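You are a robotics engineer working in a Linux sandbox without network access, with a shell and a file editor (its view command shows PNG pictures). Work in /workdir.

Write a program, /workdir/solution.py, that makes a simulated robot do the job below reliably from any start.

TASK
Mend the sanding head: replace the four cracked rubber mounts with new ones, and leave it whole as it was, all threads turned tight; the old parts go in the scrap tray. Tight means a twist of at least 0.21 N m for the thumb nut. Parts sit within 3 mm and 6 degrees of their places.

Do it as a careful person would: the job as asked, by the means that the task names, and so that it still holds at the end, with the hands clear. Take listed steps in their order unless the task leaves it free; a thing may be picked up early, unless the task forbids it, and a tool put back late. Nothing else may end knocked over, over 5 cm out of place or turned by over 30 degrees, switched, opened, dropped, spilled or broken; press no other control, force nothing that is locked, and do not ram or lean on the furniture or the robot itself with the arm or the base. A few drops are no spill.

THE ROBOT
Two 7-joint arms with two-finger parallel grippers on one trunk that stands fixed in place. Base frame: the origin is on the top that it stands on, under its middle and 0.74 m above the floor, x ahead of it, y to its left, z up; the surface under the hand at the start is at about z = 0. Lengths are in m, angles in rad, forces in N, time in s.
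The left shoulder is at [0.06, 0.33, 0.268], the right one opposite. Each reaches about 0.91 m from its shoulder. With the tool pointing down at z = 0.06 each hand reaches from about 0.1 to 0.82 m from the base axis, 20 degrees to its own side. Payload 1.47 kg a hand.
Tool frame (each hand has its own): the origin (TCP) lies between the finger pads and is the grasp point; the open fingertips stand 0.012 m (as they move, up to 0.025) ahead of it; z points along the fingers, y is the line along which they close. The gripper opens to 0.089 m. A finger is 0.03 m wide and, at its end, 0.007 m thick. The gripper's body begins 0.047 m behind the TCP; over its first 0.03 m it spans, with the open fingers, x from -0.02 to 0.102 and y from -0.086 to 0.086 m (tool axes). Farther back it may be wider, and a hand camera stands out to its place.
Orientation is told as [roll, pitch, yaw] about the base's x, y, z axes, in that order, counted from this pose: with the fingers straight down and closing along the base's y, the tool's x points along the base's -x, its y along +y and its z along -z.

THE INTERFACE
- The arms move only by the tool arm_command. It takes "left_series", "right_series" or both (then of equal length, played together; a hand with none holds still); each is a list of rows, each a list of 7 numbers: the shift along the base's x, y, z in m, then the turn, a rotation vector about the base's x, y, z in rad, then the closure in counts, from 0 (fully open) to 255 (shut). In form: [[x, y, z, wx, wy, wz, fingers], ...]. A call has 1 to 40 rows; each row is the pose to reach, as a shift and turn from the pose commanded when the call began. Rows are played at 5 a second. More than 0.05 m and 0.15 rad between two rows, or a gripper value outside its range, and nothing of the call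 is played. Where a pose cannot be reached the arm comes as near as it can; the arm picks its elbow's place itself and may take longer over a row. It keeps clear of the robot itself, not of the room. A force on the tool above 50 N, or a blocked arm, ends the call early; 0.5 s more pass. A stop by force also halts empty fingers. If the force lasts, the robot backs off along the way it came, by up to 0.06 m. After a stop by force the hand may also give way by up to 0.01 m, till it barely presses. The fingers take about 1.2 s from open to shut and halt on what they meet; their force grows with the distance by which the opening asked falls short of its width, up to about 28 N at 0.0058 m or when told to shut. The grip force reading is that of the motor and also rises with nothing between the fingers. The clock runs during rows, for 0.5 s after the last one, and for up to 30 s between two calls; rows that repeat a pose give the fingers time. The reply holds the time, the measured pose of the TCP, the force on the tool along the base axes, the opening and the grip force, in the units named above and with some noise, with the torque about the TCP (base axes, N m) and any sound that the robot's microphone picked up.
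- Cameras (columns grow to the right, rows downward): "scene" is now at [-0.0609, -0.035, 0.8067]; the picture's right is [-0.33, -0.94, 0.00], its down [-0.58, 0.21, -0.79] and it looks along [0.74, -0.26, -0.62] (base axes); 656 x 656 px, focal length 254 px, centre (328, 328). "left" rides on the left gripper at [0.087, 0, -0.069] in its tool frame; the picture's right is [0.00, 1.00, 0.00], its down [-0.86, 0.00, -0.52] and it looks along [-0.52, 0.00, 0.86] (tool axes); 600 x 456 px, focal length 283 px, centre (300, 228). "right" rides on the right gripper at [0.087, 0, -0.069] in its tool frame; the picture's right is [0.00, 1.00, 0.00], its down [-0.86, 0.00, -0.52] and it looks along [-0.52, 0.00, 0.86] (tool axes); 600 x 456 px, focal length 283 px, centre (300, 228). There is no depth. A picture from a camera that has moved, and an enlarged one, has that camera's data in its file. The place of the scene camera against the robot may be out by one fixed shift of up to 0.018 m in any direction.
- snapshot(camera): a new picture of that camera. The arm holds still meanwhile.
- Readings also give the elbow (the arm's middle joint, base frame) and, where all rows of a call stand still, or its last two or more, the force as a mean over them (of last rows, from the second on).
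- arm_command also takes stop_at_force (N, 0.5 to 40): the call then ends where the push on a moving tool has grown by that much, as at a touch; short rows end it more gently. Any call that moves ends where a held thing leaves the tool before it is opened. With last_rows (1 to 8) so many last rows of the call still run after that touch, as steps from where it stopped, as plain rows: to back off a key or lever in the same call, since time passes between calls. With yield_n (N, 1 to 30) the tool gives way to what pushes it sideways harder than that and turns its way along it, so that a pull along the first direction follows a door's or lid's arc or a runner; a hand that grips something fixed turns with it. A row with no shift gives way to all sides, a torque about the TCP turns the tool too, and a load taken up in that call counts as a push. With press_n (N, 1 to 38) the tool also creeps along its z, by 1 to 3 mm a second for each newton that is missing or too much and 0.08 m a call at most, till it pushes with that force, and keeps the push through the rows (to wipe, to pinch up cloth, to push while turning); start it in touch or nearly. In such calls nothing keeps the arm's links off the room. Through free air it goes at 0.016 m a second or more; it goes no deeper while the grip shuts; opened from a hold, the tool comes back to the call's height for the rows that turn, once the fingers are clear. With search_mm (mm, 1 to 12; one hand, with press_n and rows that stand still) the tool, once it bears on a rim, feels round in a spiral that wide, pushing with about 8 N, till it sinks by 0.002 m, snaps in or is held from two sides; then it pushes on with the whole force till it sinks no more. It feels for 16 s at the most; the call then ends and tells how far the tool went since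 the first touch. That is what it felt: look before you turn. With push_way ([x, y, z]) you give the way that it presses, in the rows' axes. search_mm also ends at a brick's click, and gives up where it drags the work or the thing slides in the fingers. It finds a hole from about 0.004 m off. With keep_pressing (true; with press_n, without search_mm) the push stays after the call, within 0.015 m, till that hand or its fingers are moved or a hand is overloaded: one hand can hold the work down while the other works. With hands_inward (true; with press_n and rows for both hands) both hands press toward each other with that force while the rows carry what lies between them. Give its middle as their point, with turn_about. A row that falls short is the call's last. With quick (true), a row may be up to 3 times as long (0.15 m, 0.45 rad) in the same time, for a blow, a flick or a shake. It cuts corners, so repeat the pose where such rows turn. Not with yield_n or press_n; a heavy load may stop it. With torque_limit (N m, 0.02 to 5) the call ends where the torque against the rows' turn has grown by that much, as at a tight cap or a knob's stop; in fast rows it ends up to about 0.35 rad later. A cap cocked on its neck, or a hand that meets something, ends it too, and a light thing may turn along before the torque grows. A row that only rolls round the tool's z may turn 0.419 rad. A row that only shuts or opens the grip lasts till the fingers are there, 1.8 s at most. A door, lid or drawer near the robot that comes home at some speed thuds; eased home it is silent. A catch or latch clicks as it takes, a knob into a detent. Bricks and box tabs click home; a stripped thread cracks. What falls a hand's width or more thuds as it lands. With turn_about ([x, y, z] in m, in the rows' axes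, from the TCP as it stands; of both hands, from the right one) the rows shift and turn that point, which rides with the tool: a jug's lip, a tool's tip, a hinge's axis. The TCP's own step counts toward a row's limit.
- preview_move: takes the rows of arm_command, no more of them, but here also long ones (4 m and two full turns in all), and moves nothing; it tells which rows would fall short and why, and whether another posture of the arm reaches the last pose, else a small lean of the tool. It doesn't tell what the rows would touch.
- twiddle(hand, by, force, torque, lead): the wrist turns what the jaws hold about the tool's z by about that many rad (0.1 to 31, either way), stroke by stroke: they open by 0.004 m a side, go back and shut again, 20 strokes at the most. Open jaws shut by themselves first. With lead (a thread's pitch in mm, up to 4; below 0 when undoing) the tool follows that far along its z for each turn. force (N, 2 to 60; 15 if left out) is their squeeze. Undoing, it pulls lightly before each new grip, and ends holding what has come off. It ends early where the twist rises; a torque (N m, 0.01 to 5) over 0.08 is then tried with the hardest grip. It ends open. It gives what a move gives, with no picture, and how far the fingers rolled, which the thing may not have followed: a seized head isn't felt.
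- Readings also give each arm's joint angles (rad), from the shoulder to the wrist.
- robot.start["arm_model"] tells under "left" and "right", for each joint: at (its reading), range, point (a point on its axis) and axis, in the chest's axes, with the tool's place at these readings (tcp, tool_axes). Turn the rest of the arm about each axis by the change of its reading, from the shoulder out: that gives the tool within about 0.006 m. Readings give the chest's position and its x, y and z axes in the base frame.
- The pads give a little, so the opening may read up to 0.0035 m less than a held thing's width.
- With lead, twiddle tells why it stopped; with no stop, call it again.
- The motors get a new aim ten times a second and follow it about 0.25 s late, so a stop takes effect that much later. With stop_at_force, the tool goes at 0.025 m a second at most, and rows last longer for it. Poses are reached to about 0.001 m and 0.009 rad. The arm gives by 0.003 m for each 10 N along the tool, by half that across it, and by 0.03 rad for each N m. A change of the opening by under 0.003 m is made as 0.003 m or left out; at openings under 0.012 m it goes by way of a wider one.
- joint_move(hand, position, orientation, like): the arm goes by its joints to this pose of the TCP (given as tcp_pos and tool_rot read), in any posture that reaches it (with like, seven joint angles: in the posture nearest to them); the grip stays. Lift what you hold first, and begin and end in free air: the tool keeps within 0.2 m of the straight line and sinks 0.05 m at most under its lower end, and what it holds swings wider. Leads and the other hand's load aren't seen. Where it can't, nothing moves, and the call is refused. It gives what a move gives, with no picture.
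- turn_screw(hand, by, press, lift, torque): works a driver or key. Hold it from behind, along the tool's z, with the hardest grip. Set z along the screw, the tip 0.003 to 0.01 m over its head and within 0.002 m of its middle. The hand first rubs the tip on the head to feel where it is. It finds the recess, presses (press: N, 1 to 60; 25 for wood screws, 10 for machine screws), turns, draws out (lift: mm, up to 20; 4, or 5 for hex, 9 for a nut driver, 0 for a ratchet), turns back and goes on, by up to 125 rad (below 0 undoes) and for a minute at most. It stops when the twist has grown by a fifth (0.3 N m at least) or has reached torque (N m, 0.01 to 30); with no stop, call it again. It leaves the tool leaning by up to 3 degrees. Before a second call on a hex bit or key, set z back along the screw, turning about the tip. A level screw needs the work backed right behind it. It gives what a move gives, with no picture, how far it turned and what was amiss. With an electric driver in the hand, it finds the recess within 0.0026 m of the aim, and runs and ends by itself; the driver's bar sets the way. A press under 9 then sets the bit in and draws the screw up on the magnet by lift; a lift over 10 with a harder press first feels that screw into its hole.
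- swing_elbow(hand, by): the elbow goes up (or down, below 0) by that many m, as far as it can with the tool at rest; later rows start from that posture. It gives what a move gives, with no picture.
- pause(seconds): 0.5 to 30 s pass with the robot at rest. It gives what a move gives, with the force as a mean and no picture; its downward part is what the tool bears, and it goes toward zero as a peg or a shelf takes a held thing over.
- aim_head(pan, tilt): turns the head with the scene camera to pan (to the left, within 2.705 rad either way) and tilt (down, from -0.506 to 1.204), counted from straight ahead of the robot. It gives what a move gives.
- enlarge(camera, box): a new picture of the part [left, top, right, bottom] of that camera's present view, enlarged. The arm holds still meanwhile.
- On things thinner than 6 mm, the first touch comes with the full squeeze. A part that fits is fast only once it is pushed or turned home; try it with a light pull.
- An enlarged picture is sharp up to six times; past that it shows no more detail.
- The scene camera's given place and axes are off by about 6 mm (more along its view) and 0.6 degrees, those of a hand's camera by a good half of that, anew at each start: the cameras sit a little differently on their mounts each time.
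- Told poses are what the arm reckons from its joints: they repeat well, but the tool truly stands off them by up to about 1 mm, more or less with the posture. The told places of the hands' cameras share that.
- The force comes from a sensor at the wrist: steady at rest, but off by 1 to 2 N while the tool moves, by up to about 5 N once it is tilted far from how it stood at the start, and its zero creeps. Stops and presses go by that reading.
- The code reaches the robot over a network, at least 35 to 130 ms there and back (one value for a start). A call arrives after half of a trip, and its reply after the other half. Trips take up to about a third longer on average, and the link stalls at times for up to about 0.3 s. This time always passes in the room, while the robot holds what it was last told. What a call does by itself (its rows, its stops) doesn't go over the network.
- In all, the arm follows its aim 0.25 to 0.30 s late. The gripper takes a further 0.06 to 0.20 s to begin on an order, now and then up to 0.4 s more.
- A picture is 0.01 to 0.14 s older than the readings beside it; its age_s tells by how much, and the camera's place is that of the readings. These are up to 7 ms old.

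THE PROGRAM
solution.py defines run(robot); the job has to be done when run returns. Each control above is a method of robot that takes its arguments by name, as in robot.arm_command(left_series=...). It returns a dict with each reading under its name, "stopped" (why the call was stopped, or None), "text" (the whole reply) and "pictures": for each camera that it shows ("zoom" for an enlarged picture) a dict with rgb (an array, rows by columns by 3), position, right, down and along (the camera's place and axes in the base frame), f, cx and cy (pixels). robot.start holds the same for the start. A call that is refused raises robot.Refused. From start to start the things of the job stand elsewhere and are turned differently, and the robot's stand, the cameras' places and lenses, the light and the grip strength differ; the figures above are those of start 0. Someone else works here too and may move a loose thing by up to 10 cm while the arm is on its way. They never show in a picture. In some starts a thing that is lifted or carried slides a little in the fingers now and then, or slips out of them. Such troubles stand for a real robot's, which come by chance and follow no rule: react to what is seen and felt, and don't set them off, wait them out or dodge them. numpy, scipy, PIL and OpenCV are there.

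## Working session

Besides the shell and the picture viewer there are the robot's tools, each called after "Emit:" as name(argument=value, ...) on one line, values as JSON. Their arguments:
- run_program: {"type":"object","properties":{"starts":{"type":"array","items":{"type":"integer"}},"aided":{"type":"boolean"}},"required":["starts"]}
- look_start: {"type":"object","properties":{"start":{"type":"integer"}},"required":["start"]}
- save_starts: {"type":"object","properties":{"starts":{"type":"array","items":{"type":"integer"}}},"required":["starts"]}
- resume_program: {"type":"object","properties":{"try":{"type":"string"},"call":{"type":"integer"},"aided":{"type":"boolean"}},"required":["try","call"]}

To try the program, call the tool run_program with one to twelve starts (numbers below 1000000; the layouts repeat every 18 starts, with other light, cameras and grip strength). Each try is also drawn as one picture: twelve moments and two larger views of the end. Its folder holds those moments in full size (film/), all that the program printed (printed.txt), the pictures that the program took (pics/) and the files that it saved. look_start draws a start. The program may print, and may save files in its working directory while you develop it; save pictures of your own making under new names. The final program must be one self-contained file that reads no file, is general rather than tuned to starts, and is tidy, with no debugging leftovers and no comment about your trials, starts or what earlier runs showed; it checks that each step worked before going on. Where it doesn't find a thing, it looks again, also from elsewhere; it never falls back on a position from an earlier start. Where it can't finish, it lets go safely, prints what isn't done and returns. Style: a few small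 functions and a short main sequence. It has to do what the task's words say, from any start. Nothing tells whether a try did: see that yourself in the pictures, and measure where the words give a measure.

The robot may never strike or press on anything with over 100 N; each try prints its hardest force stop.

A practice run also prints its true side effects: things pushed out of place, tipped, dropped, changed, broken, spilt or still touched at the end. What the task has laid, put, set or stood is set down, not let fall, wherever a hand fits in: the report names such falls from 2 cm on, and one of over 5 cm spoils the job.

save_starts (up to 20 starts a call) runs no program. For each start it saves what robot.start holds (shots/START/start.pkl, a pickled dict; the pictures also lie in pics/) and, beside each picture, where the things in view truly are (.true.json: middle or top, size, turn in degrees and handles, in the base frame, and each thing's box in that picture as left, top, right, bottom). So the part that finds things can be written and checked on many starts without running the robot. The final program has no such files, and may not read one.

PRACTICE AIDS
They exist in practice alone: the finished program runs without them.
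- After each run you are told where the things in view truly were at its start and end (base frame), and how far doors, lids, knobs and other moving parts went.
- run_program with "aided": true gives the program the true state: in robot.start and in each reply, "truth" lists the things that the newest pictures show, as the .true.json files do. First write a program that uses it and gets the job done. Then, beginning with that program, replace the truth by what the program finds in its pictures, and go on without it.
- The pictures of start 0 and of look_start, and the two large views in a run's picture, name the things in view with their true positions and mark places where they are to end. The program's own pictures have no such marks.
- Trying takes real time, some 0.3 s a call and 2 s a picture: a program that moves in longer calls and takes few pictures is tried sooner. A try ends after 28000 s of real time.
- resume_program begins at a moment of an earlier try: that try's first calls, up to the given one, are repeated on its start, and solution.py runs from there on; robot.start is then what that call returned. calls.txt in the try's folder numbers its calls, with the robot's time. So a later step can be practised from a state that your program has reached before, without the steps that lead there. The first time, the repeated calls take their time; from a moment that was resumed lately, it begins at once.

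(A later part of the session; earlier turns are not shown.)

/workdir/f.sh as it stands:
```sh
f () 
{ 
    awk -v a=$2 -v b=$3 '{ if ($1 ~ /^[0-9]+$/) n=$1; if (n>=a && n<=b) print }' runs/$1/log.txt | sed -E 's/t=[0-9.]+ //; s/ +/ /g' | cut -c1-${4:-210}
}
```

Emit:
run_program(starts=[2000,2005,2012,2013,2017,2019,2022,2025,2026,2028,2020,2024], aided=true)

```text
start 2000: the program ran to its end; ended at 1215 s after 569 calls; force stops 0; side effects: none; picture: runs/051_start2000/film.png
truly, at the start (base frame, m): new rubber mount middle [0.54, 0.275, 0.028], turned 61.0 degrees; new rubber mount middle [0.501, 0.297, 0.028], turned 61.0 degrees; new rubber mount middle [0.462, 0.319, 0.028], turned 61.0 degrees; new rubber mount middle [0.422, 0.341, 0.028], turned 61.0 degrees; pad plate middle [0.484, 0.435, 0.109], turned 45.0 degrees; sanding pad middle [0.484, 0.435, 0.124], turned 45.0 degrees; cracked rubber mount middle [0.453, 0.378, 0.092], turned 45.0 degrees; cracked rubber mount middle [0.428, 0.404, 0.092], turned 45.0 degrees; cracked rubber mount middle [0.515, 0.492, 0.092], turned 45.0 degrees; scrap tray top [0.588, 0.56, 0.004], turned -82.0 degrees; leaflet middle [0.287, 0.706, 0.133], turned 38.0 degrees
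truly, at the end (base frame, m): new rubber mount middle [0.541, 0.466, 0.092], turned -104.0 degrees; new rubber mount middle [0.453, 0.378, 0.092], turned 151.0 degrees; pad plate middle [0.484, 0.435, 0.109], turned 46.0 degrees; sanding pad middle [0.484, 0.435, 0.124], turned 45.0 degrees; cracked rubber mount middle [0.615, 0.584, 0.022], turned -159.0 degrees; cracked rubber mount middle [0.556, 0.575, 0.022], turned 180.0 degrees; cracked rubber mount middle [0.62, 0.543, 0.022], turned -16.0 degrees; cracked rubber mount middle [0.561, 0.536, 0.022], turned 165.0 degrees; scrap tray top [0.588, 0.56, 0.004], turned -82.0 degrees; scrap tray middle [0.588, 0.56, 0.015], turned -82.0 degrees; walnut panel middle [0.753, 0.626, 0.047], turned 45.0 degrees; walnut panel middle [0.718, 0.661, 0.047], turned 45.0 degrees; cross bar middle [0.805, 0.588, 0.015], turned 45.0 degrees; cross bar middle [0.841, 0.552, 0.015], turned 45.0 degrees; walnut panel middle [0.682, 0.697, 0.047], turned 45.0 degrees; spares block middle [0.472, 0.291, 0.008], turned 61.0 degrees

start 2005: the program ran to its end; ended at 1200 s after 537 calls; force stops 0; side effects: none; picture: runs/051_start2005/film.png
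truly, at the start (base frame, m): new rubber mount middle [0.492, 0.23, 0.028], turned 48.0 degrees; new rubber mount middle [0.458, 0.26, 0.028], turned 48.0 degrees; new rubber mount middle [0.425, 0.29, 0.028], turned 48.0 degrees; new rubber mount middle [0.391, 0.32, 0.028], turned 48.0 degrees; pad plate middle [0.484, 0.435, 0.109], turned 45.0 degrees; sanding pad middle [0.484, 0.435, 0.124], turned 45.0 degrees; cracked rubber mount middle [0.453, 0.378, 0.092], turned 45.0 degrees; cracked rubber mount middle [0.428, 0.404, 0.092], turned 45.0 degrees; scrap tray top [0.554, 0.579, 0.004], turned -98.0 degrees; spares block middle [0.428, 0.261, 0.008], turned 48.0 degrees; leaflet middle [0.273, 0.698, 0.133], turned 40.0 degrees
truly, at the end (base frame, m): new rubber mount middle [0.428, 0.404, 0.092], turned -120.0 degrees; new rubber mount middle [0.516, 0.492, 0.092], turned -121.0 degrees; pad plate middle [0.484, 0.435, 0.109], turned 45.0 degrees; thick washer middle [0.485, 0.435, 0.117], turned 44.0 degrees; thumb nut middle [0.484, 0.435, 0.126], turned -81.0 degrees; sanding pad middle [0.302, 0.432, 0.017], turned 49.0 degrees; cracked rubber mount middle [0.521, 0.562, 0.022], turned -15.0 degrees; cracked rubber mount middle [0.58, 0.555, 0.022], turned 30.0 degrees; cracked rubber mount middle [0.527, 0.602, 0.022], turned 30.0 degrees; cracked rubber mount middle [0.586, 0.594, 0.022], turned 0.0 degrees; scrap tray top [0.554, 0.579, 0.004], turned -98.0 degrees; spares block middle [0.429, 0.261, 0.008], turned 48.0 degrees; leaflet middle [0.273, 0.698, 0.133], turned 40.0 degrees; scrap tray middle [0.554, 0.579, 0.015], turned -98.0 degrees
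Stopped: the arm is blocked or out of reach. Not done: put together, check and withdraw

start 2012: the program ran to its end; ended at 1168 s after 531 calls; force stops 0; side effects: none; picture: runs/051_start2012/film.png
truly, at the start (base frame, m): new rubber mount middle [0.503, 0.212, 0.028], turned 36.0 degrees; new rubber mount middle [0.476, 0.248, 0.028], turned 36.0 degrees; new rubber mount middle [0.449, 0.284, 0.028], turned 36.0 degrees; new rubber mount middle [0.423, 0.32, 0.028], turned 36.0 degrees; pad plate middle [0.484, 0.435, 0.109], turned 45.0 degrees; sanding pad middle [0.484, 0.435, 0.124], turned 45.0 degrees; cracked rubber mount middle [0.453, 0.378, 0.092], turned 45.0 degrees; cracked rubber mount middle [0.428, 0.404, 0.092], turned 45.0 degrees; cracked rubber mount middle [0.541, 0.466, 0.092], turned 45.0 degrees; spares block middle [0.447, 0.254, 0.008], turned 36.0 degrees; leaflet middle [0.336, 0.638, 0.133], turned 48.0 degrees
truly, at the end (base frame, m): new rubber mount middle [0.541, 0.465, 0.092], turned -135.0 degrees; new rubber mount middle [0.453, 0.378, 0.092], turned 121.0 degrees; pad plate middle [0.484, 0.435, 0.109], turned 45.0 degrees; sanding pad middle [0.484, 0.435, 0.124], turned 45.0 degrees; cracked rubber mount middle [0.591, 0.563, 0.022], turned -15.0 degrees; cracked rubber mount middle [0.634, 0.523, 0.022], turned 135.0 degrees; cracked rubber mount middle [0.618, 0.594, 0.022], turned 0.0 degrees; cracked rubber mount middle [0.661, 0.551, 0.022], turned -15.0 degrees; scrap tray top [0.627, 0.558, 0.004], turned 46.0 degrees; scrap tray middle [0.627, 0.558, 0.015], turned 46.0 degrees; walnut panel middle [0.753, 0.626, 0.047], turned 45.0 degrees; walnut panel middle [0.718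, 0.661, 0.047], turned 45.0 degrees; cross bar middle [0.805, 0.588, 0.015], turned 45.0 degrees; cross bar middle [0.841, 0.552, 0.015], turned 45.0 degrees; walnut panel middle [0.682, 0.697, 0.047], turned 45.0 degrees; panel rack middle [0.7, 0.679, 0.012], turned 45.0 degrees

start 2013: the program ran to its end; ended at 726 s after 366 calls; force stops 0; side effects: none; picture: runs/051_start2013/film.png
truly, at the start (base frame, m): new rubber mount middle [0.541, 0.259, 0.028], turned 67.0 degrees; new rubber mount middle [0.5, 0.276, 0.028], turned 67.0 degrees; new rubber mount middle [0.458, 0.294, 0.028], turned 67.0 degrees; new rubber mount middle [0.417, 0.311, 0.028], turned 67.0 degrees; pad plate middle [0.484, 0.435, 0.109], turned 45.0 degrees; sanding pad middle [0.484, 0.435, 0.124], turned 45.0 degrees; cracked rubber mount middle [0.453, 0.378, 0.092], turned 45.0 degrees; scrap tray top [0.667, 0.485, 0.004], turned -42.0 degrees; leaflet middle [0.369, 0.593, 0.133], turned 41.0 degrees; spares block middle [0.471, 0.266, 0.008], turned 67.0 degrees
truly, at the end (base frame, m): new rubber mount middle [0.541, 0.465, 0.092], turned 150.0 degrees; pad plate middle [0.276, 0.181, 0.005], turned -44.0 degrees; thick washer middle [0.559, 0.347, 0.003], turned -45.0 degrees; thumb nut middle [0.624, 0.368, 0.006], turned -65.0 degrees; sanding pad middle [0.273, 0.039, 0.017], turned -45.0 degrees; spares block middle [0.471, 0.266, 0.008], turned 67.0 degrees; leaflet middle [0.369, 0.593, 0.133], turned 41.0 degrees
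Stopped: the arm is blocked or out of reach. Not done: put together, check and withdraw

start 2017: the program ran to its end; ended at 1366 s after 575 calls; force stops 0; side effects: none; picture: runs/051_start2017/film.png
truly, at the start (base frame, m): new rubber mount middle [0.467, 0.289, 0.028], turned 52.0 degrees; new rubber mount middle [0.432, 0.317, 0.028], turned 52.0 degrees; new rubber mount middle [0.396, 0.345, 0.028], turned 52.0 degrees; new rubber mount middle [0.361, 0.372, 0.028], turned 52.0 degrees; pad plate middle [0.484, 0.435, 0.109], turned 45.0 degrees; sanding pad middle [0.484, 0.435, 0.124], turned 45.0 degrees; cracked rubber mount middle [0.428, 0.404, 0.092], turned 45.0 degrees; cracked rubber mount middle [0.515, 0.492, 0.092], turned 45.0 degrees; scrap tray top [0.656, 0.525, 0.004], turned 38.0 degrees; leaflet middle [0.371, 0.578, 0.133], turned 46.0 degrees; spares block middle [0.401, 0.315, 0.008], turned 52.0 degrees; scrap tray middle [0.656, 0.525, 0.015], turned 38.0 degrees; walnut panel middle [0.647, 0.732, 0.047], turned 45.0 degrees
truly, at the end (base frame, m): new rubber mount middle [0.453, 0.378, 0.092], turned -58.0 degrees; new rubber mount middle [0.428, 0.404, 0.092], turned -104.0 degrees; new rubber mount middle [0.515, 0.492, 0.092], turned -45.0 degrees; new rubber mount middle [0.54, 0.466, 0.092], turned 54.0 degrees; pad plate middle [0.484, 0.434, 0.109], turned 45.0 degrees; thick washer middle [0.484, 0.434, 0.117], turned -15.0 degrees; thumb nut middle [0.484, 0.435, 0.126], turned 49.0 degrees; sanding pad middle [0.356, 0.146, 0.017], turned -45.0 degrees; cracked rubber mount middle [0.69, 0.515, 0.022], turned -120.0 degrees; cracked rubber mount middle [0.653, 0.562, 0.022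], turned -15.0 degrees; cracked rubber mount middle [0.658, 0.49, 0.022], turned 30.0 degrees; cracked rubber mount middle [0.623, 0.537, 0.022], turned 135.0 degrees; scrap tray top [0.656, 0.525, 0.004], turned 38.0 degrees; leaflet middle [0.371, 0.578, 0.133], turned 46.0 degrees; spares block middle [0.401, 0.315, 0.008], turned 52.0 degrees; scrap tray middle [0.656, 0.525, 0.015], turned 38.0 degrees
Stopped: the nut does not come tight. Not done: put together, check and withdraw

start 2019: the program ran to its end; ended at 1190 s after 563 calls; force stops 0; side effects: none; picture: runs/051_start2019/film.png
truly, at the start (base frame, m): new rubber mount middle [0.46, 0.228, 0.028], turned 34.0 degrees; new rubber mount middle [0.435, 0.265, 0.028], turned 34.0 degrees; new rubber mount middle [0.41, 0.303, 0.028], turned 34.0 degrees; new rubber mount middle [0.384, 0.34, 0.028], turned 34.0 degrees; pad plate middle [0.484, 0.435, 0.109], turned 45.0 degrees; sanding pad middle [0.484, 0.435, 0.124], turned 45.0 degrees; cracked rubber mount middle [0.453, 0.378, 0.092], turned 45.0 degrees; cracked rubber mount middle [0.428, 0.404, 0.092], turned 45.0 degrees; cracked rubber mount middle [0.515, 0.491, 0.092], turned 45.0 degrees; scrap tray top [0.6, 0.567, 0.004], turned 54.0 degrees; leaflet middle [0.301, 0.653, 0.133], turned 38.0 degrees; spares block middle [0.406, 0.273, 0.008], turned 34.0 degrees
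truly, at the end (base frame, m): new rubber mount middle [0.453, 0.378, 0.092], turned -119.0 degrees; new rubber mount middle [0.541, 0.466, 0.092], turned 122.0 degrees; pad plate middle [0.484, 0.434, 0.109], turned 44.0 degrees; sanding pad middle [0.484, 0.434, 0.124], turned 45.0 degrees; cracked rubber mount middle [0.564, 0.569, 0.022], turned 150.0 degrees; cracked rubber mount middle [0.612, 0.533, 0.022], turned 15.0 degrees; cracked rubber mount middle [0.587, 0.601, 0.022], turned 0.0 degrees; cracked rubber mount middle [0.636, 0.566, 0.022], turned 180.0 degrees; scrap tray top [0.6, 0.567, 0.004], turned 54.0 degrees; scrap tray middle [0.6, 0.567, 0.015], turned 54.0 degrees; walnut panel middle [0.753, 0.626, 0.047], turned 45.0 degrees; walnut panel middle [0.718, 0.661, 0.047], turned 45.0 degrees; cross bar middle [0.805, 0.588, 0.015], turned 45.0 degrees; cross bar middle [0.841, 0.552, 0.015], turned 45.0 degrees; walnut panel middle [0.682, 0.697, 0.047], turned 45.0 degrees; panel rack middle [0.7, 0.679, 0.012], turned 45.0 degrees

start 2022: the program ran to its end; ended at 1261 s after 566 calls; force stops 0; side effects: none; picture: runs/051_start2022/film.png
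truly, at the start (base frame, m): new rubber mount middle [0.495, 0.246, 0.028], turned 46.0 degrees; new rubber mount middle [0.463, 0.277, 0.028], turned 46.0 degrees; new rubber mount middle [0.43, 0.308, 0.028], turned 46.0 degrees; new rubber mount middle [0.398, 0.339, 0.028], turned 46.0 degrees; pad plate middle [0.484, 0.435, 0.109], turned 45.0 degrees; sanding pad middle [0.484, 0.435, 0.124], turned 45.0 degrees; cracked rubber mount middle [0.453, 0.378, 0.092], turned 45.0 degrees; cracked rubber mount middle [0.428, 0.404, 0.092], turned 45.0 degrees; cracked rubber mount middle [0.541, 0.466, 0.092], turned 45.0 degrees; scrap tray top [0.634, 0.426, 0.004], turned -22.0 degrees; leaflet middle [-0.006, 0.459, 0.811], turned 45.0 degrees
truly, at the end (base frame, m): new rubber mount middle [0.541, 0.466, 0.092], turned -120.0 degrees; new rubber mount middle [0.453, 0.378, 0.092], turned 135.0 degrees; pad plate middle [0.484, 0.435, 0.109], turned 45.0 degrees; sanding pad middle [0.484, 0.435, 0.124], turned 45.0 degrees; cracked rubber mount middle [0.628, 0.462, 0.022], turned -15.0 degrees; cracked rubber mount middle [0.605, 0.406, 0.022], turned 60.0 degrees; cracked rubber mount middle [0.665, 0.447, 0.022], turned -15.0 degrees; cracked rubber mount middle [0.642, 0.391, 0.022], turned 75.0 degrees; scrap tray top [0.635, 0.426, 0.004], turned -22.0 degrees; scrap tray middle [0.635, 0.426, 0.015], turned -22.0 degrees; walnut panel middle [0.753, 0.626, 0.047], turned 45.0 degrees; walnut panel middle [0.718, 0.661, 0.047], turned 45.0 degrees; cross bar middle [0.805, 0.588, 0.015], turned 45.0 degrees; cross bar middle [0.841, 0.552, 0.015], turned 45.0 degrees; walnut panel middle [0.682, 0.697, 0.047], turned 45.0 degrees; panel rack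 middle [0.7, 0.679, 0.012], turned 45.0 degrees

start 2025: the program ran to its end; ended at 1205 s after 532 calls; force stops 0; side effects: none; picture: runs/051_start2025/film.png
truly, at the start (base frame, m): new rubber mount middle [0.494, 0.241, 0.028], turned 46.0 degrees; new rubber mount middle [0.462, 0.273, 0.028], turned 46.0 degrees; new rubber mount middle [0.429, 0.304, 0.028], turned 46.0 degrees; new rubber mount middle [0.397, 0.335, 0.028], turned 46.0 degrees; pad plate middle [0.484, 0.435, 0.109], turned 45.0 degrees; sanding pad middle [0.484, 0.435, 0.124], turned 45.0 degrees; cracked rubber mount middle [0.453, 0.378, 0.092], turned 45.0 degrees; cracked rubber mount middle [0.428, 0.404, 0.092], turned 45.0 degrees; scrap tray top [0.589, 0.58, 0.004], turned 54.0 degrees; leaflet middle [0.333, 0.609, 0.133], turned 42.0 degrees; leaflet middle [-0.006, 0.459, 0.811], turned 45.0 degrees; spares block middle [0.431, 0.274, 0.008], turned 46.0 degrees
truly, at the end (base frame, m): new rubber mount middle [0.541, 0.467, 0.092], turned -120.0 degrees; new rubber mount middle [0.453, 0.378, 0.092], turned 135.0 degrees; pad plate middle [0.484, 0.435, 0.109], turned 46.0 degrees; sanding pad middle [0.484, 0.435, 0.124], turned 45.0 degrees; cracked rubber mount middle [0.553, 0.583, 0.022], turned 45.0 degrees; cracked rubber mount middle [0.601, 0.547, 0.022], turned 144.0 degrees; cracked rubber mount middle [0.576, 0.614, 0.022], turned 45.0 degrees; cracked rubber mount middle [0.625, 0.579, 0.022], turned 2.0 degrees; scrap tray top [0.589, 0.58, 0.004], turned 54.0 degrees; scrap tray middle [0.589, 0.58, 0.015], turned 54.0 degrees; walnut panel middle [0.753, 0.626, 0.047], turned 45.0 degrees; walnut panel middle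 [0.718, 0.661, 0.047], turned 45.0 degrees; cross bar middle [0.805, 0.588, 0.015], turned 45.0 degrees; cross bar middle [0.841, 0.552, 0.015], turned 45.0 degrees; walnut panel middle [0.682, 0.697, 0.047], turned 45.0 degrees; panel rack middle [0.7, 0.679, 0.012], turned 45.0 degrees

start 2026: the program ran to its end; ended at 1117 s after 523 calls; force stops 0; side effects: none; picture: runs/051_start2026/film.png
truly, at the start (base frame, m): new rubber mount middle [0.513, 0.248, 0.028], turned 56.0 degrees; new rubber mount middle [0.475, 0.273, 0.028], turned 56.0 degrees; new rubber mount middle [0.438, 0.298, 0.028], turned 56.0 degrees; new rubber mount middle [0.4, 0.323, 0.028], turned 56.0 degrees; pad plate middle [0.484, 0.435, 0.109], turned 45.0 degrees; sanding pad middle [0.484, 0.435, 0.124], turned 45.0 degrees; cracked rubber mount middle [0.453, 0.378, 0.092], turned 45.0 degrees; cracked rubber mount middle [0.515, 0.491, 0.092], turned 45.0 degrees; scrap tray top [0.65, 0.52, 0.004], turned 39.0 degrees; leaflet middle [0.314, 0.652, 0.133], turned 45.0 degrees; spares block middle [0.445, 0.269, 0.008], turned 56.0 degrees; leaflet middle [-0.006, 0.459, 0.811], turned 45.0 degrees
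truly, at the end (base frame, m): new rubber mount middle [0.453, 0.379, 0.092], turned -105.0 degrees; new rubber mount middle [0.541, 0.466, 0.092], turned 150.0 degrees; pad plate middle [0.485, 0.435, 0.109], turned 45.0 degrees; sanding pad middle [0.485, 0.435, 0.124], turned 45.0 degrees; cracked rubber mount middle [0.616, 0.531, 0.022], turned 135.0 degrees; cracked rubber mount middle [0.653, 0.484, 0.022], turned 135.0 degrees; cracked rubber mount middle [0.647, 0.556, 0.022], turned 45.0 degrees; cracked rubber mount middle [0.685, 0.51, 0.022], turned -30.0 degrees; scrap tray top [0.65, 0.52, 0.004], turned 39.0 degrees; scrap tray middle [0.65, 0.52, 0.015], turned 39.0 degrees; walnut panel middle [0.753, 0.626, 0.047], turned 45.0 degrees; walnut panel middle [0.718, 0.661, 0.047], turned 45.0 degrees; cross bar middle [0.805, 0.588, 0.015], turned 45.0 degrees; cross bar middle [0.841, 0.552, 0.015], turned 45.0 degrees; walnut panel middle [0.682, 0.697, 0.047], turned 45.0 degrees; panel rack middle [0.7, 0.679, 0.012], turned 45.0 degrees

start 2028: the program ran to its end; ended at 1151 s after 526 calls; force stops 0; side effects: none; picture: runs/051_start2028/film.png
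truly, at the start (base frame, m): new rubber mount middle [0.477, 0.208, 0.028], turned 36.0 degrees; new rubber mount middle [0.45, 0.244, 0.028], turned 36.0 degrees; new rubber mount middle [0.424, 0.28, 0.028], turned 36.0 degrees; new rubber mount middle [0.397, 0.317, 0.028], turned 36.0 degrees; pad plate middle [0.484, 0.435, 0.109], turned 45.0 degrees; sanding pad middle [0.484, 0.435, 0.124], turned 45.0 degrees; cracked rubber mount middle [0.453, 0.378, 0.092], turned 45.0 degrees; cracked rubber mount middle [0.428, 0.404, 0.092], turned 45.0 degrees; cracked rubber mount middle [0.515, 0.492, 0.092], turned 45.0 degrees; scrap tray top [0.639, 0.505, 0.004], turned 32.0 degrees; leaflet middle [0.295, 0.709, 0.133], turned 42.0 degrees; spares block middle [0.421, 0.25, 0.008], turned 36.0 degrees; leaflet middle [-0.006, 0.459, 0.811], turned 45.0 degrees
truly, at the end (base frame, m): new rubber mount middle [0.541, 0.466, 0.092], turned -75.0 degrees; new rubber mount middle [0.453, 0.378, 0.092], turned 120.0 degrees; pad plate middle [0.484, 0.435, 0.109], turned 45.0 degrees; sanding pad middle [0.484, 0.435, 0.124], turned 45.0 degrees; cracked rubber mount middle [0.672, 0.49, 0.022], turned -150.0 degrees; cracked rubber mount middle [0.639, 0.542, 0.022], turned -15.0 degrees; cracked rubber mount middle [0.638, 0.469, 0.022], turned 15.0 degrees; cracked rubber mount middle [0.606, 0.52, 0.022], turned 120.0 degrees; scrap tray top [0.639, 0.506, 0.004], turned 32.0 degrees; scrap tray middle [0.639, 0.506, 0.015], turned 32.0 degrees; walnut panel middle [0.753, 0.626, 0.047], turned 45.0 degrees; walnut panel middle [0.718, 0.661, 0.047], turned 45.0 degrees; cross bar middle [0.805, 0.588, 0.015], turned 45.0 degrees; cross bar middle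 [0.841, 0.552, 0.015], turned 45.0 degrees; walnut panel middle [0.682, 0.697, 0.047], turned 45.0 degrees; panel rack middle [0.7, 0.679, 0.012], turned 45.0 degrees

start 2020: the program ran to its end; ended at 579 s after 107 calls; force stops 0; side effects: none; picture: runs/051_start2020/film.png
truly, at the start (base frame, m): new rubber mount middle [0.274, -0.42, 0.028], turned -47.0 degrees; new rubber mount middle [0.307, -0.389, 0.028], turned -47.0 degrees; new rubber mount middle [0.339, -0.359, 0.028], turned -47.0 degrees; new rubber mount middle [0.372, -0.328, 0.028], turned -47.0 degrees; pad plate middle [0.506, -0.414, 0.109], turned -45.0 degrees; sanding pad middle [0.506, -0.414, 0.124], turned -45.0 degrees; cracked rubber mount middle [0.449, -0.383, 0.092], turned -45.0 degrees; scrap tray top [0.61, -0.56, 0.004], turned -40.0 degrees; leaflet middle [0.757, -0.207, 0.133], turned -49.0 degrees; spares block middle [0.309, -0.359, 0.008], turned -47.0 degrees; scrap tray middle [0.61, -0.56, 0.015], turned -40.0 degrees
truly, at the end (base frame, m): new rubber mount middle [0.274, -0.42, 0.028], turned -47.0 degrees; new rubber mount middle [0.307, -0.389, 0.028], turned -47.0 degrees; new rubber mount middle [0.339, -0.359, 0.028], turned -47.0 degrees; new rubber mount middle [0.372, -0.328, 0.028], turned -47.0 degrees; pad plate middle [0.506, -0.414, 0.109], turned -45.0 degrees; thick washer middle [0.506, -0.414, 0.117], turned -45.0 degrees; thumb nut middle [0.506, -0.414, 0.133], turned 135.0 degrees; sanding pad middle [0.407, -0.52, 0.017], turned -45.0 degrees; cracked rubber mount middle [0.537, -0.47, 0.092], turned -45.0 degrees; cracked rubber mount middle [0.562, -0.445, 0.092], turned -45.0 degrees; scrap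 tray top [0.61, -0.56, 0.004], turned -40.0 degrees; scrap tray middle [0.61, -0.56, 0.015], turned -40.0 degrees; spares block middle [0.309, -0.359, 0.008], turned -47.0 degrees; leaflet middle [0.757, -0.207, 0.133], turned -49.0 degrees; walnut panel middle [0.732, -0.647, 0.047], turned -45.0 degrees; walnut panel middle [0.767, -0.612, 0.047], turned -45.0 degrees
Stopped: the nut does not come off. Not done: take apart, scrap old mounts, fit new mounts, put together, check and withdraw

start 2024: the program ran to its end; ended at 959 s after 447 calls; force stops 0; side effects: none; picture: runs/051_start2024/film.png
truly, at the start (base frame, m): new rubber mount middle [0.378, -0.437, 0.028], turned -36.0 degrees; new rubber mount middle [0.404, -0.401, 0.028], turned -36.0 degrees; new rubber mount middle [0.431, -0.364, 0.028], turned -36.0 degrees; new rubber mount middle [0.457, -0.328, 0.028], turned -36.0 degrees; pad plate middle [0.541, -0.449, 0.109], turned -45.0 degrees; sanding pad middle [0.541, -0.449, 0.124], turned -45.0 degrees; cracked rubber mount middle [0.484, -0.418, 0.092], turned -45.0 degrees; cracked rubber mount middle [0.51, -0.392, 0.092], turned -45.0 degrees; cracked rubber mount middle [0.572, -0.506, 0.092], turned -45.0 degrees; scrap tray top [0.46, -0.563, 0.004], turned -124.0 degrees; leaflet middle [0.699, -0.292, 0.133], turned -48.0 degrees; spares block middle [0.401, -0.371, 0.008], turned -36.0 degrees; scrap tray middle [0.46, -0.563, 0.015], turned -124.0 degrees
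truly, at the end (base frame, m): new rubber mount middle [0.572, -0.506, 0.092], turned -40.0 degrees; new rubber mount middle [0.51, -0.393, 0.092], turned -29.0 degrees; new rubber mount middle [0.597, -0.48, 0.092], turned -75.0 degrees; new rubber mount middle [0.484, -0.417, 0.092], turned 60.0 degrees; pad plate middle [0.662, -0.641, 0.005], turned 48.0 degrees; thick washer middle [0.336, -0.512, 0.003], turned -45.0 degrees; thumb nut middle [0.264, -0.098, 0.006], turned 128.0 degrees; sanding pad middle [0.338, -0.215, 0.017], turned 45.0 degrees; cracked rubber mount middle [0.423, -0.562, 0.022], turned -30.0 degrees; cracked rubber mount middle [0.473, -0.597, 0.022], turned -22.0 degrees; cracked rubber mount middle [0.446, -0.528, 0.022], turned -30.0 degrees; cracked rubber mount middle [0.496, -0.563, 0.022], turned -30.0 degrees; scrap tray top [0.46, -0.563, 0.004], turned -124.0 degrees; walnut panel middle [0.767, -0.683, 0.047], turned -45.0 degrees; walnut panel middle [0.743, -0.73, 0.047], turned -46.0 degrees; walnut panel middle [0.803, -0.647, 0.047], turned -45.0 degrees
Stopped: the plate is not where it was seen. Not done: put together, check and withdraw
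```

```bash
cd /workdir; python3 ev.py 051 14 | cut -c1-220
```

```text
== 051_start2000 END calls 569 real 1320 t=1215.3 searches 2 homes 8 err mean 0.8
    303 spot new mount score 0.89 share 1.00 err [0.8 0.9] yaw 0.0 tilt 0 moved 9.0
    477 RAISE Lost the pad is not in the fingers in pick
    478 SEARCH pad
    486 NOSPOT pad score 0.72 share 0.40 err [0.5 0.2] yaw 0.5 tilt 15 moved 4.2
    518 spot pad score 0.86 share 0.62 err [1.9 2.3] yaw 0.6 tilt 15 moved 3.2
    518 FOUND pad [0.2769 0.1013 0.034 ] err [1.9 2.3] yaw 0.6 tilt 15
    530 spot pad score 0.95 share 0.65 err [1.7 2.5] yaw 0.5 tilt 15 moved 0.3
    533 spot pad score 0.96 share 0.65 err [1.8 2.4] yaw 0.5 tilt 15 moved 0.1
== 051_start2005 END calls 537 real 1282 t=1199.7 searches 2 homes 7 err mean 0.8
    61 spot block score 0.85 share 0.70 err [-0.3 -1.2] yaw 0.1 tilt 0 moved 15.2
    493 RAISE Lost the pad is not where it was seen in pick
    494 SEARCH pad
    505 NOSPOT pad score 0.76 share 0.02 err [ 0.8 -6. ] yaw -3.9 tilt 15 moved 4.6
    533 spot pad score 0.74 share 0.01 err [-3.2 -3.6] yaw -0.3 tilt 15 moved 4.2
    533 FOUND pad [0.2988 0.4284 0.034 ] err [-3.2 -3.6] yaw -0.3 tilt 15
    535 RAISE Unfinished the arm is blocked or out of reach in transfer
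    535 PRINT Stopped: the arm is blocked or out of reach. Not done: put together, check and withdraw
== 051_start2012 END calls 531 real 1202 t=1167.7 searches 3 homes 8 err mean 0.8
== 051_start2013 END calls 366 real 778 t=725.7 searches 1 homes 4 err mean 2.4
    43 spot tray score 0.91 share 1.00 err [-0.2  3. ] yaw 0.5 tilt 0 moved 3.8
    154 spot tray score 0.94 share 1.00 err [0.2 3. ] yaw 0.5 tilt 0 moved 0.5
    179 spot tray score 0.93 share 1.00 err [0.7 3. ] yaw 0.4 tilt 0 moved 0.4
    200 spot tray score 0.91 share 1.00 err [0.6 3.1] yaw 0.5 tilt 0 moved 0.1
    210 spot old mount score 0.85 share 1.00 err [0.2 2.7] yaw 0.0 tilt 0 moved 0.5
    223 spot tray score 0.89 share 1.00 err [0.2 3. ] yaw 0.5 tilt 0 moved 0.4
    233 spot old mount score 0.81 share 1.00 err [0.5 3.1] yaw 0.0 tilt 0 moved 0.8
    237 spot block score 0.87 share 0.98 err [1.6 2.3] yaw 0.3 tilt 0 moved 0.4
    289 spot block score 0.92 share 0.88 err [1.6 2. ] yaw 0.3 tilt 0 moved 0.3
    292 spot new mount score 0.92 share 1.00 err [0.6 1.7] yaw 0.0 tilt 0 moved 9.3
    353 RAISE Lost the plate is not where it was seen in pick
    354 SEARCH plate
    362 FOUND plate [0.2775 0.1811 0.01  ] err [1.5 0.1] yaw 0.2 tilt 0
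== 051_start2017 END calls 575 real 1556 t=1365.9 searches 3 homes 6 err mean 0.7
    436 [pick nut] w=0.0 heard: thud; stopped in row 5 (left hand): the held thing left the tool; the commanded pose is now the measured one
    436 RAISE Lost the nut is not in the fingers in pick
    437 SEARCH nut
    445 FOUND nut [0.457 0.143 0.012] err [ 0. -1.] yaw 0.0 tilt 180
    466 [pick nut] w=0.0 stopped in row 3 (left hand): the held thing left the tool; the commanded pose is now the measured one
    466 RAISE Lost the nut is not in the fingers in pick
    467 SEARCH nut
    475 FOUND nut [0.4582 0.1432 0.012 ] err [ 0.2 -0.8] yaw 0.0 tilt 180
    573 RAISE Unfinished the nut does not come tight in insert
    573 PRINT Stopped: the nut does not come tight. Not done: put together, check and withdraw
== 051_start2019 END calls 563 real 1304 t=1189.6 searches 3 homes 8 err mean 1.5
    243 spot block score 0.89 share 0.96 err [-2.5 -0.2] yaw -0.2 tilt 0 moved 0.6
    408 RAISE Lost the washer is not in the fingers in pick
    409 SEARCH washer
    417 FOUND washer [0.56  0.379 0.006] err [-1. -0.] yaw 0.0 tilt 0
== 051_start2020 END calls 107 real 577 t=579.3 searches 0 homes 0 err mean 0.6
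    105 RAISE Unfinished the nut does not come off in pick
    105 PRINT Stopped: the nut does not come off. Not done: take apart, scrap old mounts, fit new mounts, put together, check and withdraw
== 051_start2022 END calls 566 real 1257 t=1260.8 searches 2 homes 8 err mean 1.4
    308 spot new mount score 0.89 share 1.00 err [ 0.  -0.6] yaw 0.0 tilt 0 moved 9.4
    497 RAISE Lost the pad is not where it was seen in pick
    498 SEARCH pad
    507 spot pad score 0.77 share 0.43 err [-4.3 -2.2] yaw 0.3 tilt 15 moved 1.9
    507 FOUND pad [0.2807 0.1748 0.034 ] err [-4.3 -2.2] yaw 0.3 tilt 15
    520 spot pad score 0.93 share 0.64 err [-3.3 -2.8] yaw 0.5 tilt 15 moved 1.2
    524 spot pad score 0.95 share 0.65 err [-3.4 -2.7] yaw 0.4 tilt 15 moved 0.2
    542 release pad dz -5.1
== 051_start2024 END calls 447 real 1017 t=958.5 searches 1 homes 4 err mean 0.5
    110 release plate dz 4.8
    304 RAISE Lost the plate is not in the fingers in pick
    305 SEARCH plate
    313 FOUND plate [ 0.6581 -0.6383  0.01  ] err [0.1 0.7] yaw -0.3 tilt 0
    332 RAISE Lost the plate is not where it was seen in pick
    333 SEARCH plate
    341 FOUND plate [ 0.6589 -0.639   0.01  ] err [-0.1  0. ] yaw -0.2 tilt 0
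    360 RAISE Lost the plate is not where it was seen in pick
    361 SEARCH plate
    369 FOUND plate [ 0.66   -0.6393  0.01  ] err [0.  0.7] yaw -0.2 tilt 0
    388 RAISE Lost the plate is not where it was seen in pick
    389 SEARCH plate
    397 FOUND plate [ 0.661  -0.6397  0.01  ] err [-0.   0.3] yaw 0.0 tilt 0
== 051_start2025 END calls 532 real 1229 t=1204.7 searches 1 homes 8 err mean 0.5
== 051_start2026 END calls 523 real 1142 t=1117.2 searches 0 homes 8 err mean 0.6
== 051_start2028 END calls 526 real 1183 t=1150.5 searches 1 homes 8 err mean 0.7
```

```bash
cd /workdir; source f.sh; echo 2020; f 051_start2020 76 106 420 | grep -v "^ T" | sed -E 's/q=\[[^]]*\] //; s/r=\[[^]]*\] //' | cut -c1-330 | head -24; grep -A12 "pick nut" runs/048_start2002/log.txt | grep -v "  T" | sed -E 's/q=\[[^]]*\] //; s/r=\[[^]]*\] //; s/ +/ /g' | cut -c1-330 | head -12
```

```text
2020
 76 arm_com p=[ 0.5055 -0.4138 0.1539] F=[-0.1 0.3 0. ] w=0.0279 {'stop_at_force': 4} ["stopped in row 2 (right hand): the force on the tool changed by as much as was asked; the commanded pose now lies on the row's line, as far along as the tool got"]
 77 arm_com p=[ 0.5055 -0.4138 0.1539] F=[-0.2 0. 0.1] w=0.0279 {'stop_at_force': 4} ["stopped in row 2 (right hand): the force on the tool changed by as much as was asked; the commanded pose now lies on the row's line, as far along as the tool got"]
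 78 arm_com p=[ 0.5056 -0.4136 0.1539] F=[-0.3 0.4 0.1] w=0.0279 
 79 arm_com p=[ 0.5056 -0.4136 0.1538] F=[-0.2 0.1 0.1] w=0.042 
 80 arm_com p=[ 0.5056 -0.4137 0.1538] F=[-0.2 0.1 0.1] w=0.042 
 81 twiddle p=[ 0.5051 -0.4134 0.1564] F=[-0.2 0.3 0.2] w=0.042 {'by': -25, 'lead': -1.25} ['fingers rolled: -16.773', 'strokes: 7']
 82 arm_com p=[ 0.5054 -0.4135 0.1542] F=[-0.2 0.5 0.4] w=0.042 
 83 arm_com p=[ 0.5054 -0.4134 0.1542] F=[0. 0.5 0.6] w=0.0279 
 84 arm_com p=[ 0.5054 -0.4134 0.1542] F=[-0.1 0.5 0.4] w=0.0279 {'stop_at_force': 4} ["stopped in row 2 (right hand): the force on the tool changed by as much as was asked; the commanded pose now lies on the row's line, as far along as the tool got"]
 85 arm_com p=[ 0.5054 -0.4134 0.1543] F=[-0.1 0.8 0.4] w=0.0279 {'stop_at_force': 4} ["stopped in row 2 (right hand): the force on the tool changed by as much as was asked; the commanded pose now lies on the row's line, as far along as the tool got"]
 86 arm_com p=[ 0.5054 -0.4134 0.1543] F=[0. 0.8 0.5] w=0.0279 
 87 arm_com p=[ 0.5054 -0.4134 0.1542] F=[-0.1 0.5 0.4] w=0.042 
 88 arm_com p=[ 0.5055 -0.4134 0.1539] F=[-0.2 0.2 -0.1] w=0.042 
 89 arm_com p=[ 0.5053 -0.4133 0.1537] F=[-0.2 0.2 0.2] w=0.042 
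 90 twiddle p=[ 0.505 -0.4132 0.1573] F=[0.1 0. 0.2] w=0.042 {'by': -25, 'lead': -1.25} ['fingers rolled: -16.773', 'strokes: 7']
 91 arm_com p=[ 0.5052 -0.4135 0.1539] F=[-0.1 0. 0. ] w=0.042 
 92 arm_com p=[ 0.5052 -0.4133 0.1541] F=[-0.7 -0.1 0.6] w=0.0279 
 93 arm_com p=[ 0.5052 -0.4133 0.1541] F=[-0.2 0.1 0.3] w=0.0279 {'stop_at_force': 4} ["stopped in row 2 (right hand): the force on the tool changed by as much as was asked; the commanded pose now lies on the row's line, as far along as the tool got"]
 94 arm_com p=[ 0.5052 -0.4133 0.1541] F=[-0.1 0.3 0.4] w=0.0279 {'stop_at_force': 4} ["stopped in row 2 (right hand): the force on the tool changed by as much as was asked; the commanded pose now lies on the row's line, as far along as the tool got"]
 95 arm_com p=[ 0.5053 -0.4134 0.1541] F=[0.3 0.2 0.2] w=0.0279 
 96 arm_com p=[ 0.5053 -0.4135 0.1541] F=[0.1 0.2 0.1] w=0.042 
 97 arm_com p=[ 0.5048 -0.413 0.1541] F=[0.1 0.2 0. ] w=0.042 
 98 arm_com p=[ 0.5049 -0.4135 0.1537] F=[-0.1 0.2 0. ] w=0.042 
 99 twiddle p=[ 0.5056 -0.4138 0.1559] F=[0.1 0.4 0.1] w=0.042 {'by': -25, 'lead': -1.25} ['fingers rolled: -11.938', 'strokes: 8']
pick nut
 61 arm_com t=84.9 p=[ 0.4064 -0.5188 0.1899] F=[ 0. -0.1 -0.7] w=0.0843 
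 62 arm_com t=86.5 p=[ 0.5062 -0.4142 0.1899] F=[ 0.1 0.1 -0.3] w=0.0843 
 63 arm_com t=88.2 p=[ 0.5061 -0.414 0.1899] F=[-0.1 0. -0.2] w=0.0423 
 64 arm_com t=89.8 p=[ 0.5058 -0.4134 0.1669] F=[0.1 0.1 0. ] w=0.0423 {'stop_at_force': 10} 
 65 arm_com t=91.8 p=[ 0.5062 -0.4138 0.1461] F=[ 0. 0.2 -0.2] w=0.0423 {'stop_at_force': 6} 
 66 arm_com t=93.9 p=[ 0.5066 -0.414 0.1467] F=[ 0. 0.1 -0.3] w=0.0423 
 67 twiddle t=160.3 p=[ 0.5057 -0.4137 0.1499] F=[ 0. 0.1 -0.7] w=0.042 {'by': -25, 'lead': -1.25} ['fingers rolled: -16.755', 'strokes: 6']
 68 arm_com t=161.2 p=[ 0.5057 -0.4139 0.1499] F=[ 0.2 0.3 -0.6] w=0.042 
 69 arm_com t=162.6 p=[ 0.5057 -0.4139 0.1499] F=[-0.2 0. -0.4] w=0.0281 
 70 arm_com t=163.7 p=[ 0.5057 -0.4139 0.1499] F=[ 0. 0.1 -0.6] w=0.0281 {'stop_at_force': 4} ["stopped in row 2 (right hand): the force on the tool changed by as much as was asked; the commanded pose now lies on the row's line, as far along as the tool got"]
 71 arm_com t=164.8 p=[ 0.5057 -0.4139 0.1499] F=[-0.1 0.3 -0.5] w=0.0281 {'stop_at_force': 4} ["stopped in row 2 (right hand): the force on the tool changed by as much as was asked; the commanded pose now lies on the row's line, as far along as the tool got"]
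```

```bash
cd /workdir; source f.sh; echo 2013; f 051_start2013 340 366 260 | sed -E 's/F=\[[^]]*\] //' | cut -c1-230; echo 2024; f 051_start2024 104 111 230| sed -E 's/q=\[[^]]*\] //';  f 051_start2024 294 333 230 | sed -E 's/q=\[[^]]*\] //' | grep -v "pause\|enlarge" | cut -c1-170
```

```text
2013
 340 arm_com p=[0.4533 0.38 0.1902] r=[-0.002 -0.005 2.367] w=0.0 q=[-1.45 -0.6 1.19 2.33 0.61 1.14 -1.39] 
 341 arm_com p=[0.4542 0.3804 0.1901] r=[-0.002 -0.005 2.358] w=0.0 q=[-1.46 -0.6 1.19 2.33 0.61 1.14 -1.4 ] 
 342 arm_com p=[0.4547 0.38 0.1345] r=[-0.002 -0.005 2.358] w=0.0 q=[-1.56 -0.55 1.37 2.4 0.66 0.97 -1.41] {'stop_at_force': 4} ["stopped in row 21 (left hand): the force on the tool changed by as much as was asked; the commanded 
 343 arm_com p=[0.4546 0.38 0.1345] r=[-0.002 -0.005 2.358] w=0.0 q=[-1.55 -0.54 1.37 2.4 0.65 0.97 -1.41] {'stop_at_force': 4} ["stopped in row 3 (left hand): the force on the tool changed by as much as was asked; the commanded p
home new mount dz -0.5
pick plate
 344 arm_com p=[0.4538 0.3796 0.19 ] r=[0.002 0.004 2.358] w=0.0 q=[-1.45 -0.6 1.18 2.33 0.61 1.14 -1.4 ] 
 345 arm_com p=[0.4258 0.2828 0.1897] r=[-0.002 0. 1.571] w=0.0 q=[-1.04 -0.62 1.05 2.42 0.59 1.14 -1.93] 
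 346 arm_com p=[0.3987 0.1859 0.1894] r=[ 0.003 -0.002 0.792] w=0.0 q=[-0.73 -0.6 1.03 2.43 0.56 1.12 -2.41] 
 347 pause p=[0.399 0.1865 0.1898] r=[ 0.004 -0.002 0.794] w=0.0 q=[-0.73 -0.6 1.02 2.43 0.56 1.13 -2.41] 
 348 enlarge
spot plate score 0.85 share 0.81 err [0.8 1.4] yaw -0.1 tilt 0 moved 0.5
 349 arm_com p=[0.3594 0.1467 0.1901] r=[-0.005 0.004 2.356] w=0.0 q=[-0.82 -1.02 1.11 2.44 0.89 1.41 -0.98] 
 350 arm_com p=[0.359 0.1468 0.1899] r=[0. 0.002 2.356] w=0.0716 q=[-0.82 -1.02 1.11 2.44 0.88 1.41 -0.98] 
 351 arm_com p=[0.3582 0.1466 0.0455] r=[-0.002 0. 2.356] w=0.0716 q=[-0.96 -0.98 1.58 2.57 1.23 1.08 -1.09] {'stop_at_force': 10} 
 T pad plate [0.276, 0.181, 0.005] y-44.0 t0
 352 arm_com p=[0.3595 0.1466 0.0285] r=[0.003 0. 2.355] w=0.0716 q=[-1. -1. 1.64 2.56 1.29 1.06 -1.12] {'stop_at_force': 6} ["stopped in row 8 (left hand): the force on the tool changed by as much as was asked; the commanded pose
 353 arm_com p=[0.3585 0.1461 0.0282] r=[0.005 0. 2.355] w=0.0716 q=[-1. -0.99 1.65 2.56 1.29 1.06 -1.12] {'stop_at_force': 6} ["stopped in row 3 (left hand): the force on the tool changed by as much as was asked; the commanded po
RAISE Lost the plate is not where it was seen in pick
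 354 arm_com p=[0.3585 0.1462 0.0282] r=[0.003 0. 2.355] w=0.0716 q=[-1. -1. 1.64 2.57 1.29 1.06 -1.12] 
SEARCH plate
 355 arm_com p=[0.3592 0.1468 0.2293] r=[-0.003 0.002 2.355] w=0.0716 q=[-0.82 -1. 1.02 2.37 0.81 1.49 -0.96] 
 356 arm_com p=[0.3591 0.1467 0.2291] r=[-0.003 0. 2.355] w=0.0883 q=[-0.82 -1. 1.03 2.36 0.81 1.49 -0.96] 
 357 arm_com p=[0.3591 0.1467 0.2292] r=[-0.003 0. 2.355] w=0.0883 q=[-0.82 -1. 1.03 2.36 0.81 1.49 -0.96] 
 358 pause p=[0.3591 0.1467 0.2292] r=[-0.003 0. 2.355] w=0.0883 q=[-0.82 -1. 1.03 2.36 0.81 1.49 -0.96] 
 359 enlarge
 360 arm_com p=[0.3166 0.2235 0.1895] r=[-0.005 -0.001 0.782] w=0.0883 q=[-0.41 -0.86 0.71 2.69 0.56 1.23 -2.47] 
 361 pause p=[0.3167 0.2238 0.1897] r=[0. 0. 0.78] w=0.0883 q=[-0.41 -0.86 0.71 2.69 0.55 1.23 -2.46] 
 362 enlarge
spot plate score 0.85 share 0.72 err [1.5 0.1] yaw 0.2 tilt 0 moved 2.9
FOUND plate [0.2775 0.1811 0.01 ] err [1.5 0.1] yaw 0.2 tilt 0
 363 arm_com p=[0.3166 0.2239 0.1897] r=[0. 0. 0.78] w=0.0883 q=[-0.41 -0.86 0.71 2.69 0.55 1.23 -2.46] 
 364 arm_com p=[0.3166 0.2239 0.1896] r=[0. 0. 0.78] w=0.0 q=[-0.41 -0.86 0.71 2.69 0.55 1.23 -2.46] 
RAISE Unfinished the arm is blocked or out of reach in transfer
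PRINT Stopped: the arm is blocked or out of reach. Not done: put together, check and withdraw
 365 arm_com p=[0.3163 0.2239 0.2305] r=[-0.002 0. 0.782] w=0.0 q=[-0.42 -0.89 0.64 2.6 0.5 1.35 -2.46] 
 366 snapshot
END calls 366 real 778
2024
 104 arm_com p=[ 0.5406 -0.4492 0.1384] r=[0.004 0. 2.353] F=[-0.8 0.2 -2. ] w=0.0581 
 T pad plate [0.54, -0.449, 0.121] y-45.0 t0
 105 arm_com p=[ 0.5405 -0.449 0.1576] r=[0.004 0. 2.353] F=[-0.5 0.1 -2. ] w=0.0581 
 T pad plate [0.54, -0.449, 0.14] y-45.0 t0
 106 arm_com p=[ 0.5406 -0.4485 0.1896] r=[-0.005 0.004 2.353] F=[-0.6 0.3 -1.8] w=0.0581 
 T pad plate [0.541, -0.449, 0.172] y-45.0 t1
set_down plate
 107 arm_com p=[ 0.6003 -0.6507 0.1901] r=[ 0. -0.004 -2.365] F=[-0.9 0.4 -2.2] w=0.0581 
 T pad plate [0.6, -0.651, 0.172] y45.0 t0
 108 arm_com p=[ 0.6002 -0.6501 0.0622] r=[ 0. -0.002 -2.365] F=[-0.6 0.2 -2. ] w=0.0581 
 T pad plate [0.6, -0.65, 0.04] y45.0 t0
 109 arm_com p=[ 0.6003 -0.6504 0.0274] r=[-0.002 -0.002 -2.365] F=[-0.4 0.1 -1.9] w=0.0581 {'stop_at_force': 4} ["stopped in row 14 (right hand): the force on the tool changed by as much a
 T pad plate [0.6, -0.65, 0.005] y45.0 t0
 110 arm_com p=[ 0.6005 -0.6506 0.0273] r=[ 0. -0.002 -2.365] F=[-0.6 0.1 -2.1] w=0.0581 {'stop_at_force': 4} ["stopped in row 3 (right hand): the force on the tool changed by as much as wa
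 T pad plate [0.6, -0.651, 0.005] y45.0 t0
release plate dz 4.8
 111 arm_com p=[ 0.6005 -0.6508 0.0274] r=[ 0. -0.002 -2.365] F=[-0.7 0. -0.1] w=0.0715 
 T pad plate [0.6, -0.651, 0.005] y44.0 t0
 294 arm_com p=[ 0.4851 -0.4178 0.1348] r=[0. 0. 0.782] F=[-1.5 0.1 0.5] w=0.0 {'stop_at_force': 4} ["stopped in row 21 (right hand): the force on the tool changed by as 
 T new rubbe [0.485, -0.418, 0.092] y60.0 t1
 295 arm_com p=[ 0.4851 -0.4175 0.1347] r=[0. 0. 0.782] F=[-1.3 0.3 -0.4] w=0.0 {'stop_at_force': 4} ["stopped in row 3 (right hand): the force on the tool changed by as 
home new mount dz -0.3
pick plate
 296 arm_com p=[ 0.4844 -0.4179 0.1901] r=[-0.002 0. 0.78 ] F=[-1.3 0.3 -0.3] w=0.0 
 297 arm_com p=[ 0.5599 -0.6104 0.1893] r=[ 0.003 -0.006 2.355] F=[-1.6 0.6 0. ] w=0.0 
spot plate score 0.84 share 0.92 err [0.8 0.9] yaw 0.2 tilt 0 moved 0.9
 300 arm_com p=[ 0.6003 -0.65 0.1899] r=[ 0.001 -0.005 -2.372] F=[-1.7 0.6 -0.3] w=0.0 
 301 arm_com p=[ 0.6 -0.6505 0.1899] r=[ 0.001 -0.005 -2.374] F=[-1.3 0.3 -0.1] w=0.0715 
 302 arm_com p=[ 0.6006 -0.6501 0.0447] r=[ 0. -0.005 -2.374] F=[-1.3 0.2 -0.1] w=0.0715 {'stop_at_force': 10} 
 T pad plate [0.657, -0.643, 0.005] y44.0 t0
 303 arm_com p=[ 0.6022 -0.6522 0.0269] r=[ 0.01 0.003 -2.374] F=[-1.3 -0.3 4.8] w=0.0724 {'stop_at_force': 6} 
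 304 arm_com p=[ 0.6043 -0.6509 0.0345] r=[ 0.012 0.002 -2.372] F=[-3.7 2.5 15.5] w=0.0 
 T pad plate [0.656, -0.637, 0.005] y45.0 t0
RAISE Lost the plate is not in the fingers in pick
 305 arm_com p=[ 0.6042 -0.6505 0.0343] r=[ 0.012 0. -2.372] F=[-1.6 0.4 0. ] w=0.0719 
 T pad plate [0.658, -0.639, 0.005] y47.0 t0
SEARCH plate
 306 arm_com p=[ 0.6005 -0.6503 0.2176] r=[-0.007 -0.002 -2.372] F=[-1.4 0.1 -0.6] w=0.0719 
 307 arm_com p=[ 0.601 -0.6502 0.2183] r=[-0.007 -0.002 -2.372] F=[-1.4 0.3 -0.4] w=0.0889 
 308 arm_com p=[ 0.6044 -0.6509 0.2305] r=[-0.007 0.003 2.356] F=[-1.2 0.3 -0.2] w=0.0889 
 T thumb nut [0.264, -0.098, 0.006] y128.0 t0
 311 arm_com p=[ 0.6147 -0.6014 0.1905] r=[0.002 0. 2.429] F=[-1.7 -0.1 -0.4] w=0.0889 
spot plate score 0.84 share 0.93 err [0.1 0.7] yaw -0.3 tilt 0 moved 0.2
FOUND plate [ 0.6581 -0.6383 0.01 ] err [0.1 0.7] yaw -0.3 tilt 0
 314 arm_com p=[ 0.6148 -0.6012 0.1904] r=[ 0. -0.002 2.431] F=[-1.6 0.2 -0.4] w=0.0889 
 315 arm_com p=[ 0.6148 -0.6012 0.1904] r=[ 0. -0.002 2.431] F=[-1.6 0.2 -0.2] w=0.0 
 316 arm_com p=[ 0.6313 -0.6674 0.1909] r=[ 0.002 -0.002 -2.328] F=[-1.4 0.3 -0.1] w=0.0 
 317 arm_com p=[ 0.6307 -0.6671 0.125 ] r=[ 0. -0.002 -2.33 ] F=[-1. 0.3 0.1] w=0.0 {'stop_at_force': 4} 
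 318 arm_com p=[ 0.6303 -0.6675 0.0602] r=[ 0. -0.002 -2.33 ] F=[-1.3 0.1 -0.1] w=0.0 {'stop_at_force': 4} 
 319 arm_com p=[ 0.6311 -0.6677 0.0345] r=[ 0. -0.002 -2.33 ] F=[-1.5 0.2 0.4] w=0.0 {'stop_at_force': 4} ["stopped in row 11 (right hand): the force on the tool changed 
 T pad plate [0.659, -0.639, 0.005] y47.0 t0
 320 arm_com p=[ 0.6312 -0.6677 0.0345] r=[ 0. -0.002 -2.33 ] F=[-1.5 0.1 -0.1] w=0.0 {'stop_at_force': 4} ["stopped in row 3 (right hand): the force on the tool changed 
 321 arm_com p=[ 0.6307 -0.667 0.1896] r=[-0.002 0.007 -2.321] F=[-1.8 0.5 -0.5] w=0.0 
 322 arm_com p=[ 0.6165 -0.5992 0.1898] r=[-0.005 0.007 2.388] F=[-1.5 0.1 -0.1] w=0.0 
spot plate score 0.89 share 0.81 err [-0.1 -0.1] yaw -0.3 tilt 0 moved 1.2
pick plate
 325 arm_com p=[ 0.6175 -0.6001 0.19 ] r=[0.004 0. 2.391] F=[-1.3 0.3 -0.4] w=0.0 
spot plate score 0.93 share 0.91 err [-0.1 -0.4] yaw -0.4 tilt 0 moved 0.3
 328 arm_com p=[ 0.6595 -0.64 0.1907] r=[ 0. -0.002 -2.323] F=[-1.4 0.3 -0.3] w=0.0 
 329 arm_com p=[ 0.659 -0.6393 0.1902] r=[ 0. -0.002 -2.326] F=[-1.5 0.4 -0.3] w=0.0715 
 330 arm_com p=[ 0.6602 -0.6389 0.0608] r=[ 0.009 -0.003 -2.326] F=[-1.7 0.6 0.5] w=0.0715 {'stop_at_force': 10} ["stopped in row 15 (right hand): the force on the tool c
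 331 arm_com p=[ 0.6591 -0.6394 0.06 ] r=[ 0.005 0.005 -2.326] F=[-1.2 0.3 -0.3] w=0.0715 {'stop_at_force': 6} ["stopped in row 4 (right hand): the force on the tool chan
 332 arm_com p=[ 0.6594 -0.6385 0.0589] r=[ 0.003 0.004 -2.325] F=[-1.6 0.2 -0.1] w=0.0715 {'stop_at_force': 6} ["stopped in row 3 (right hand): the force on the tool cha
RAISE Lost the plate is not where it was seen in pick
 333 arm_com p=[ 0.6587 -0.6392 0.0591] r=[-0.005 0.003 -2.325] F=[-1.5 0.3 0. ] w=0.0715 
SEARCH plate
```

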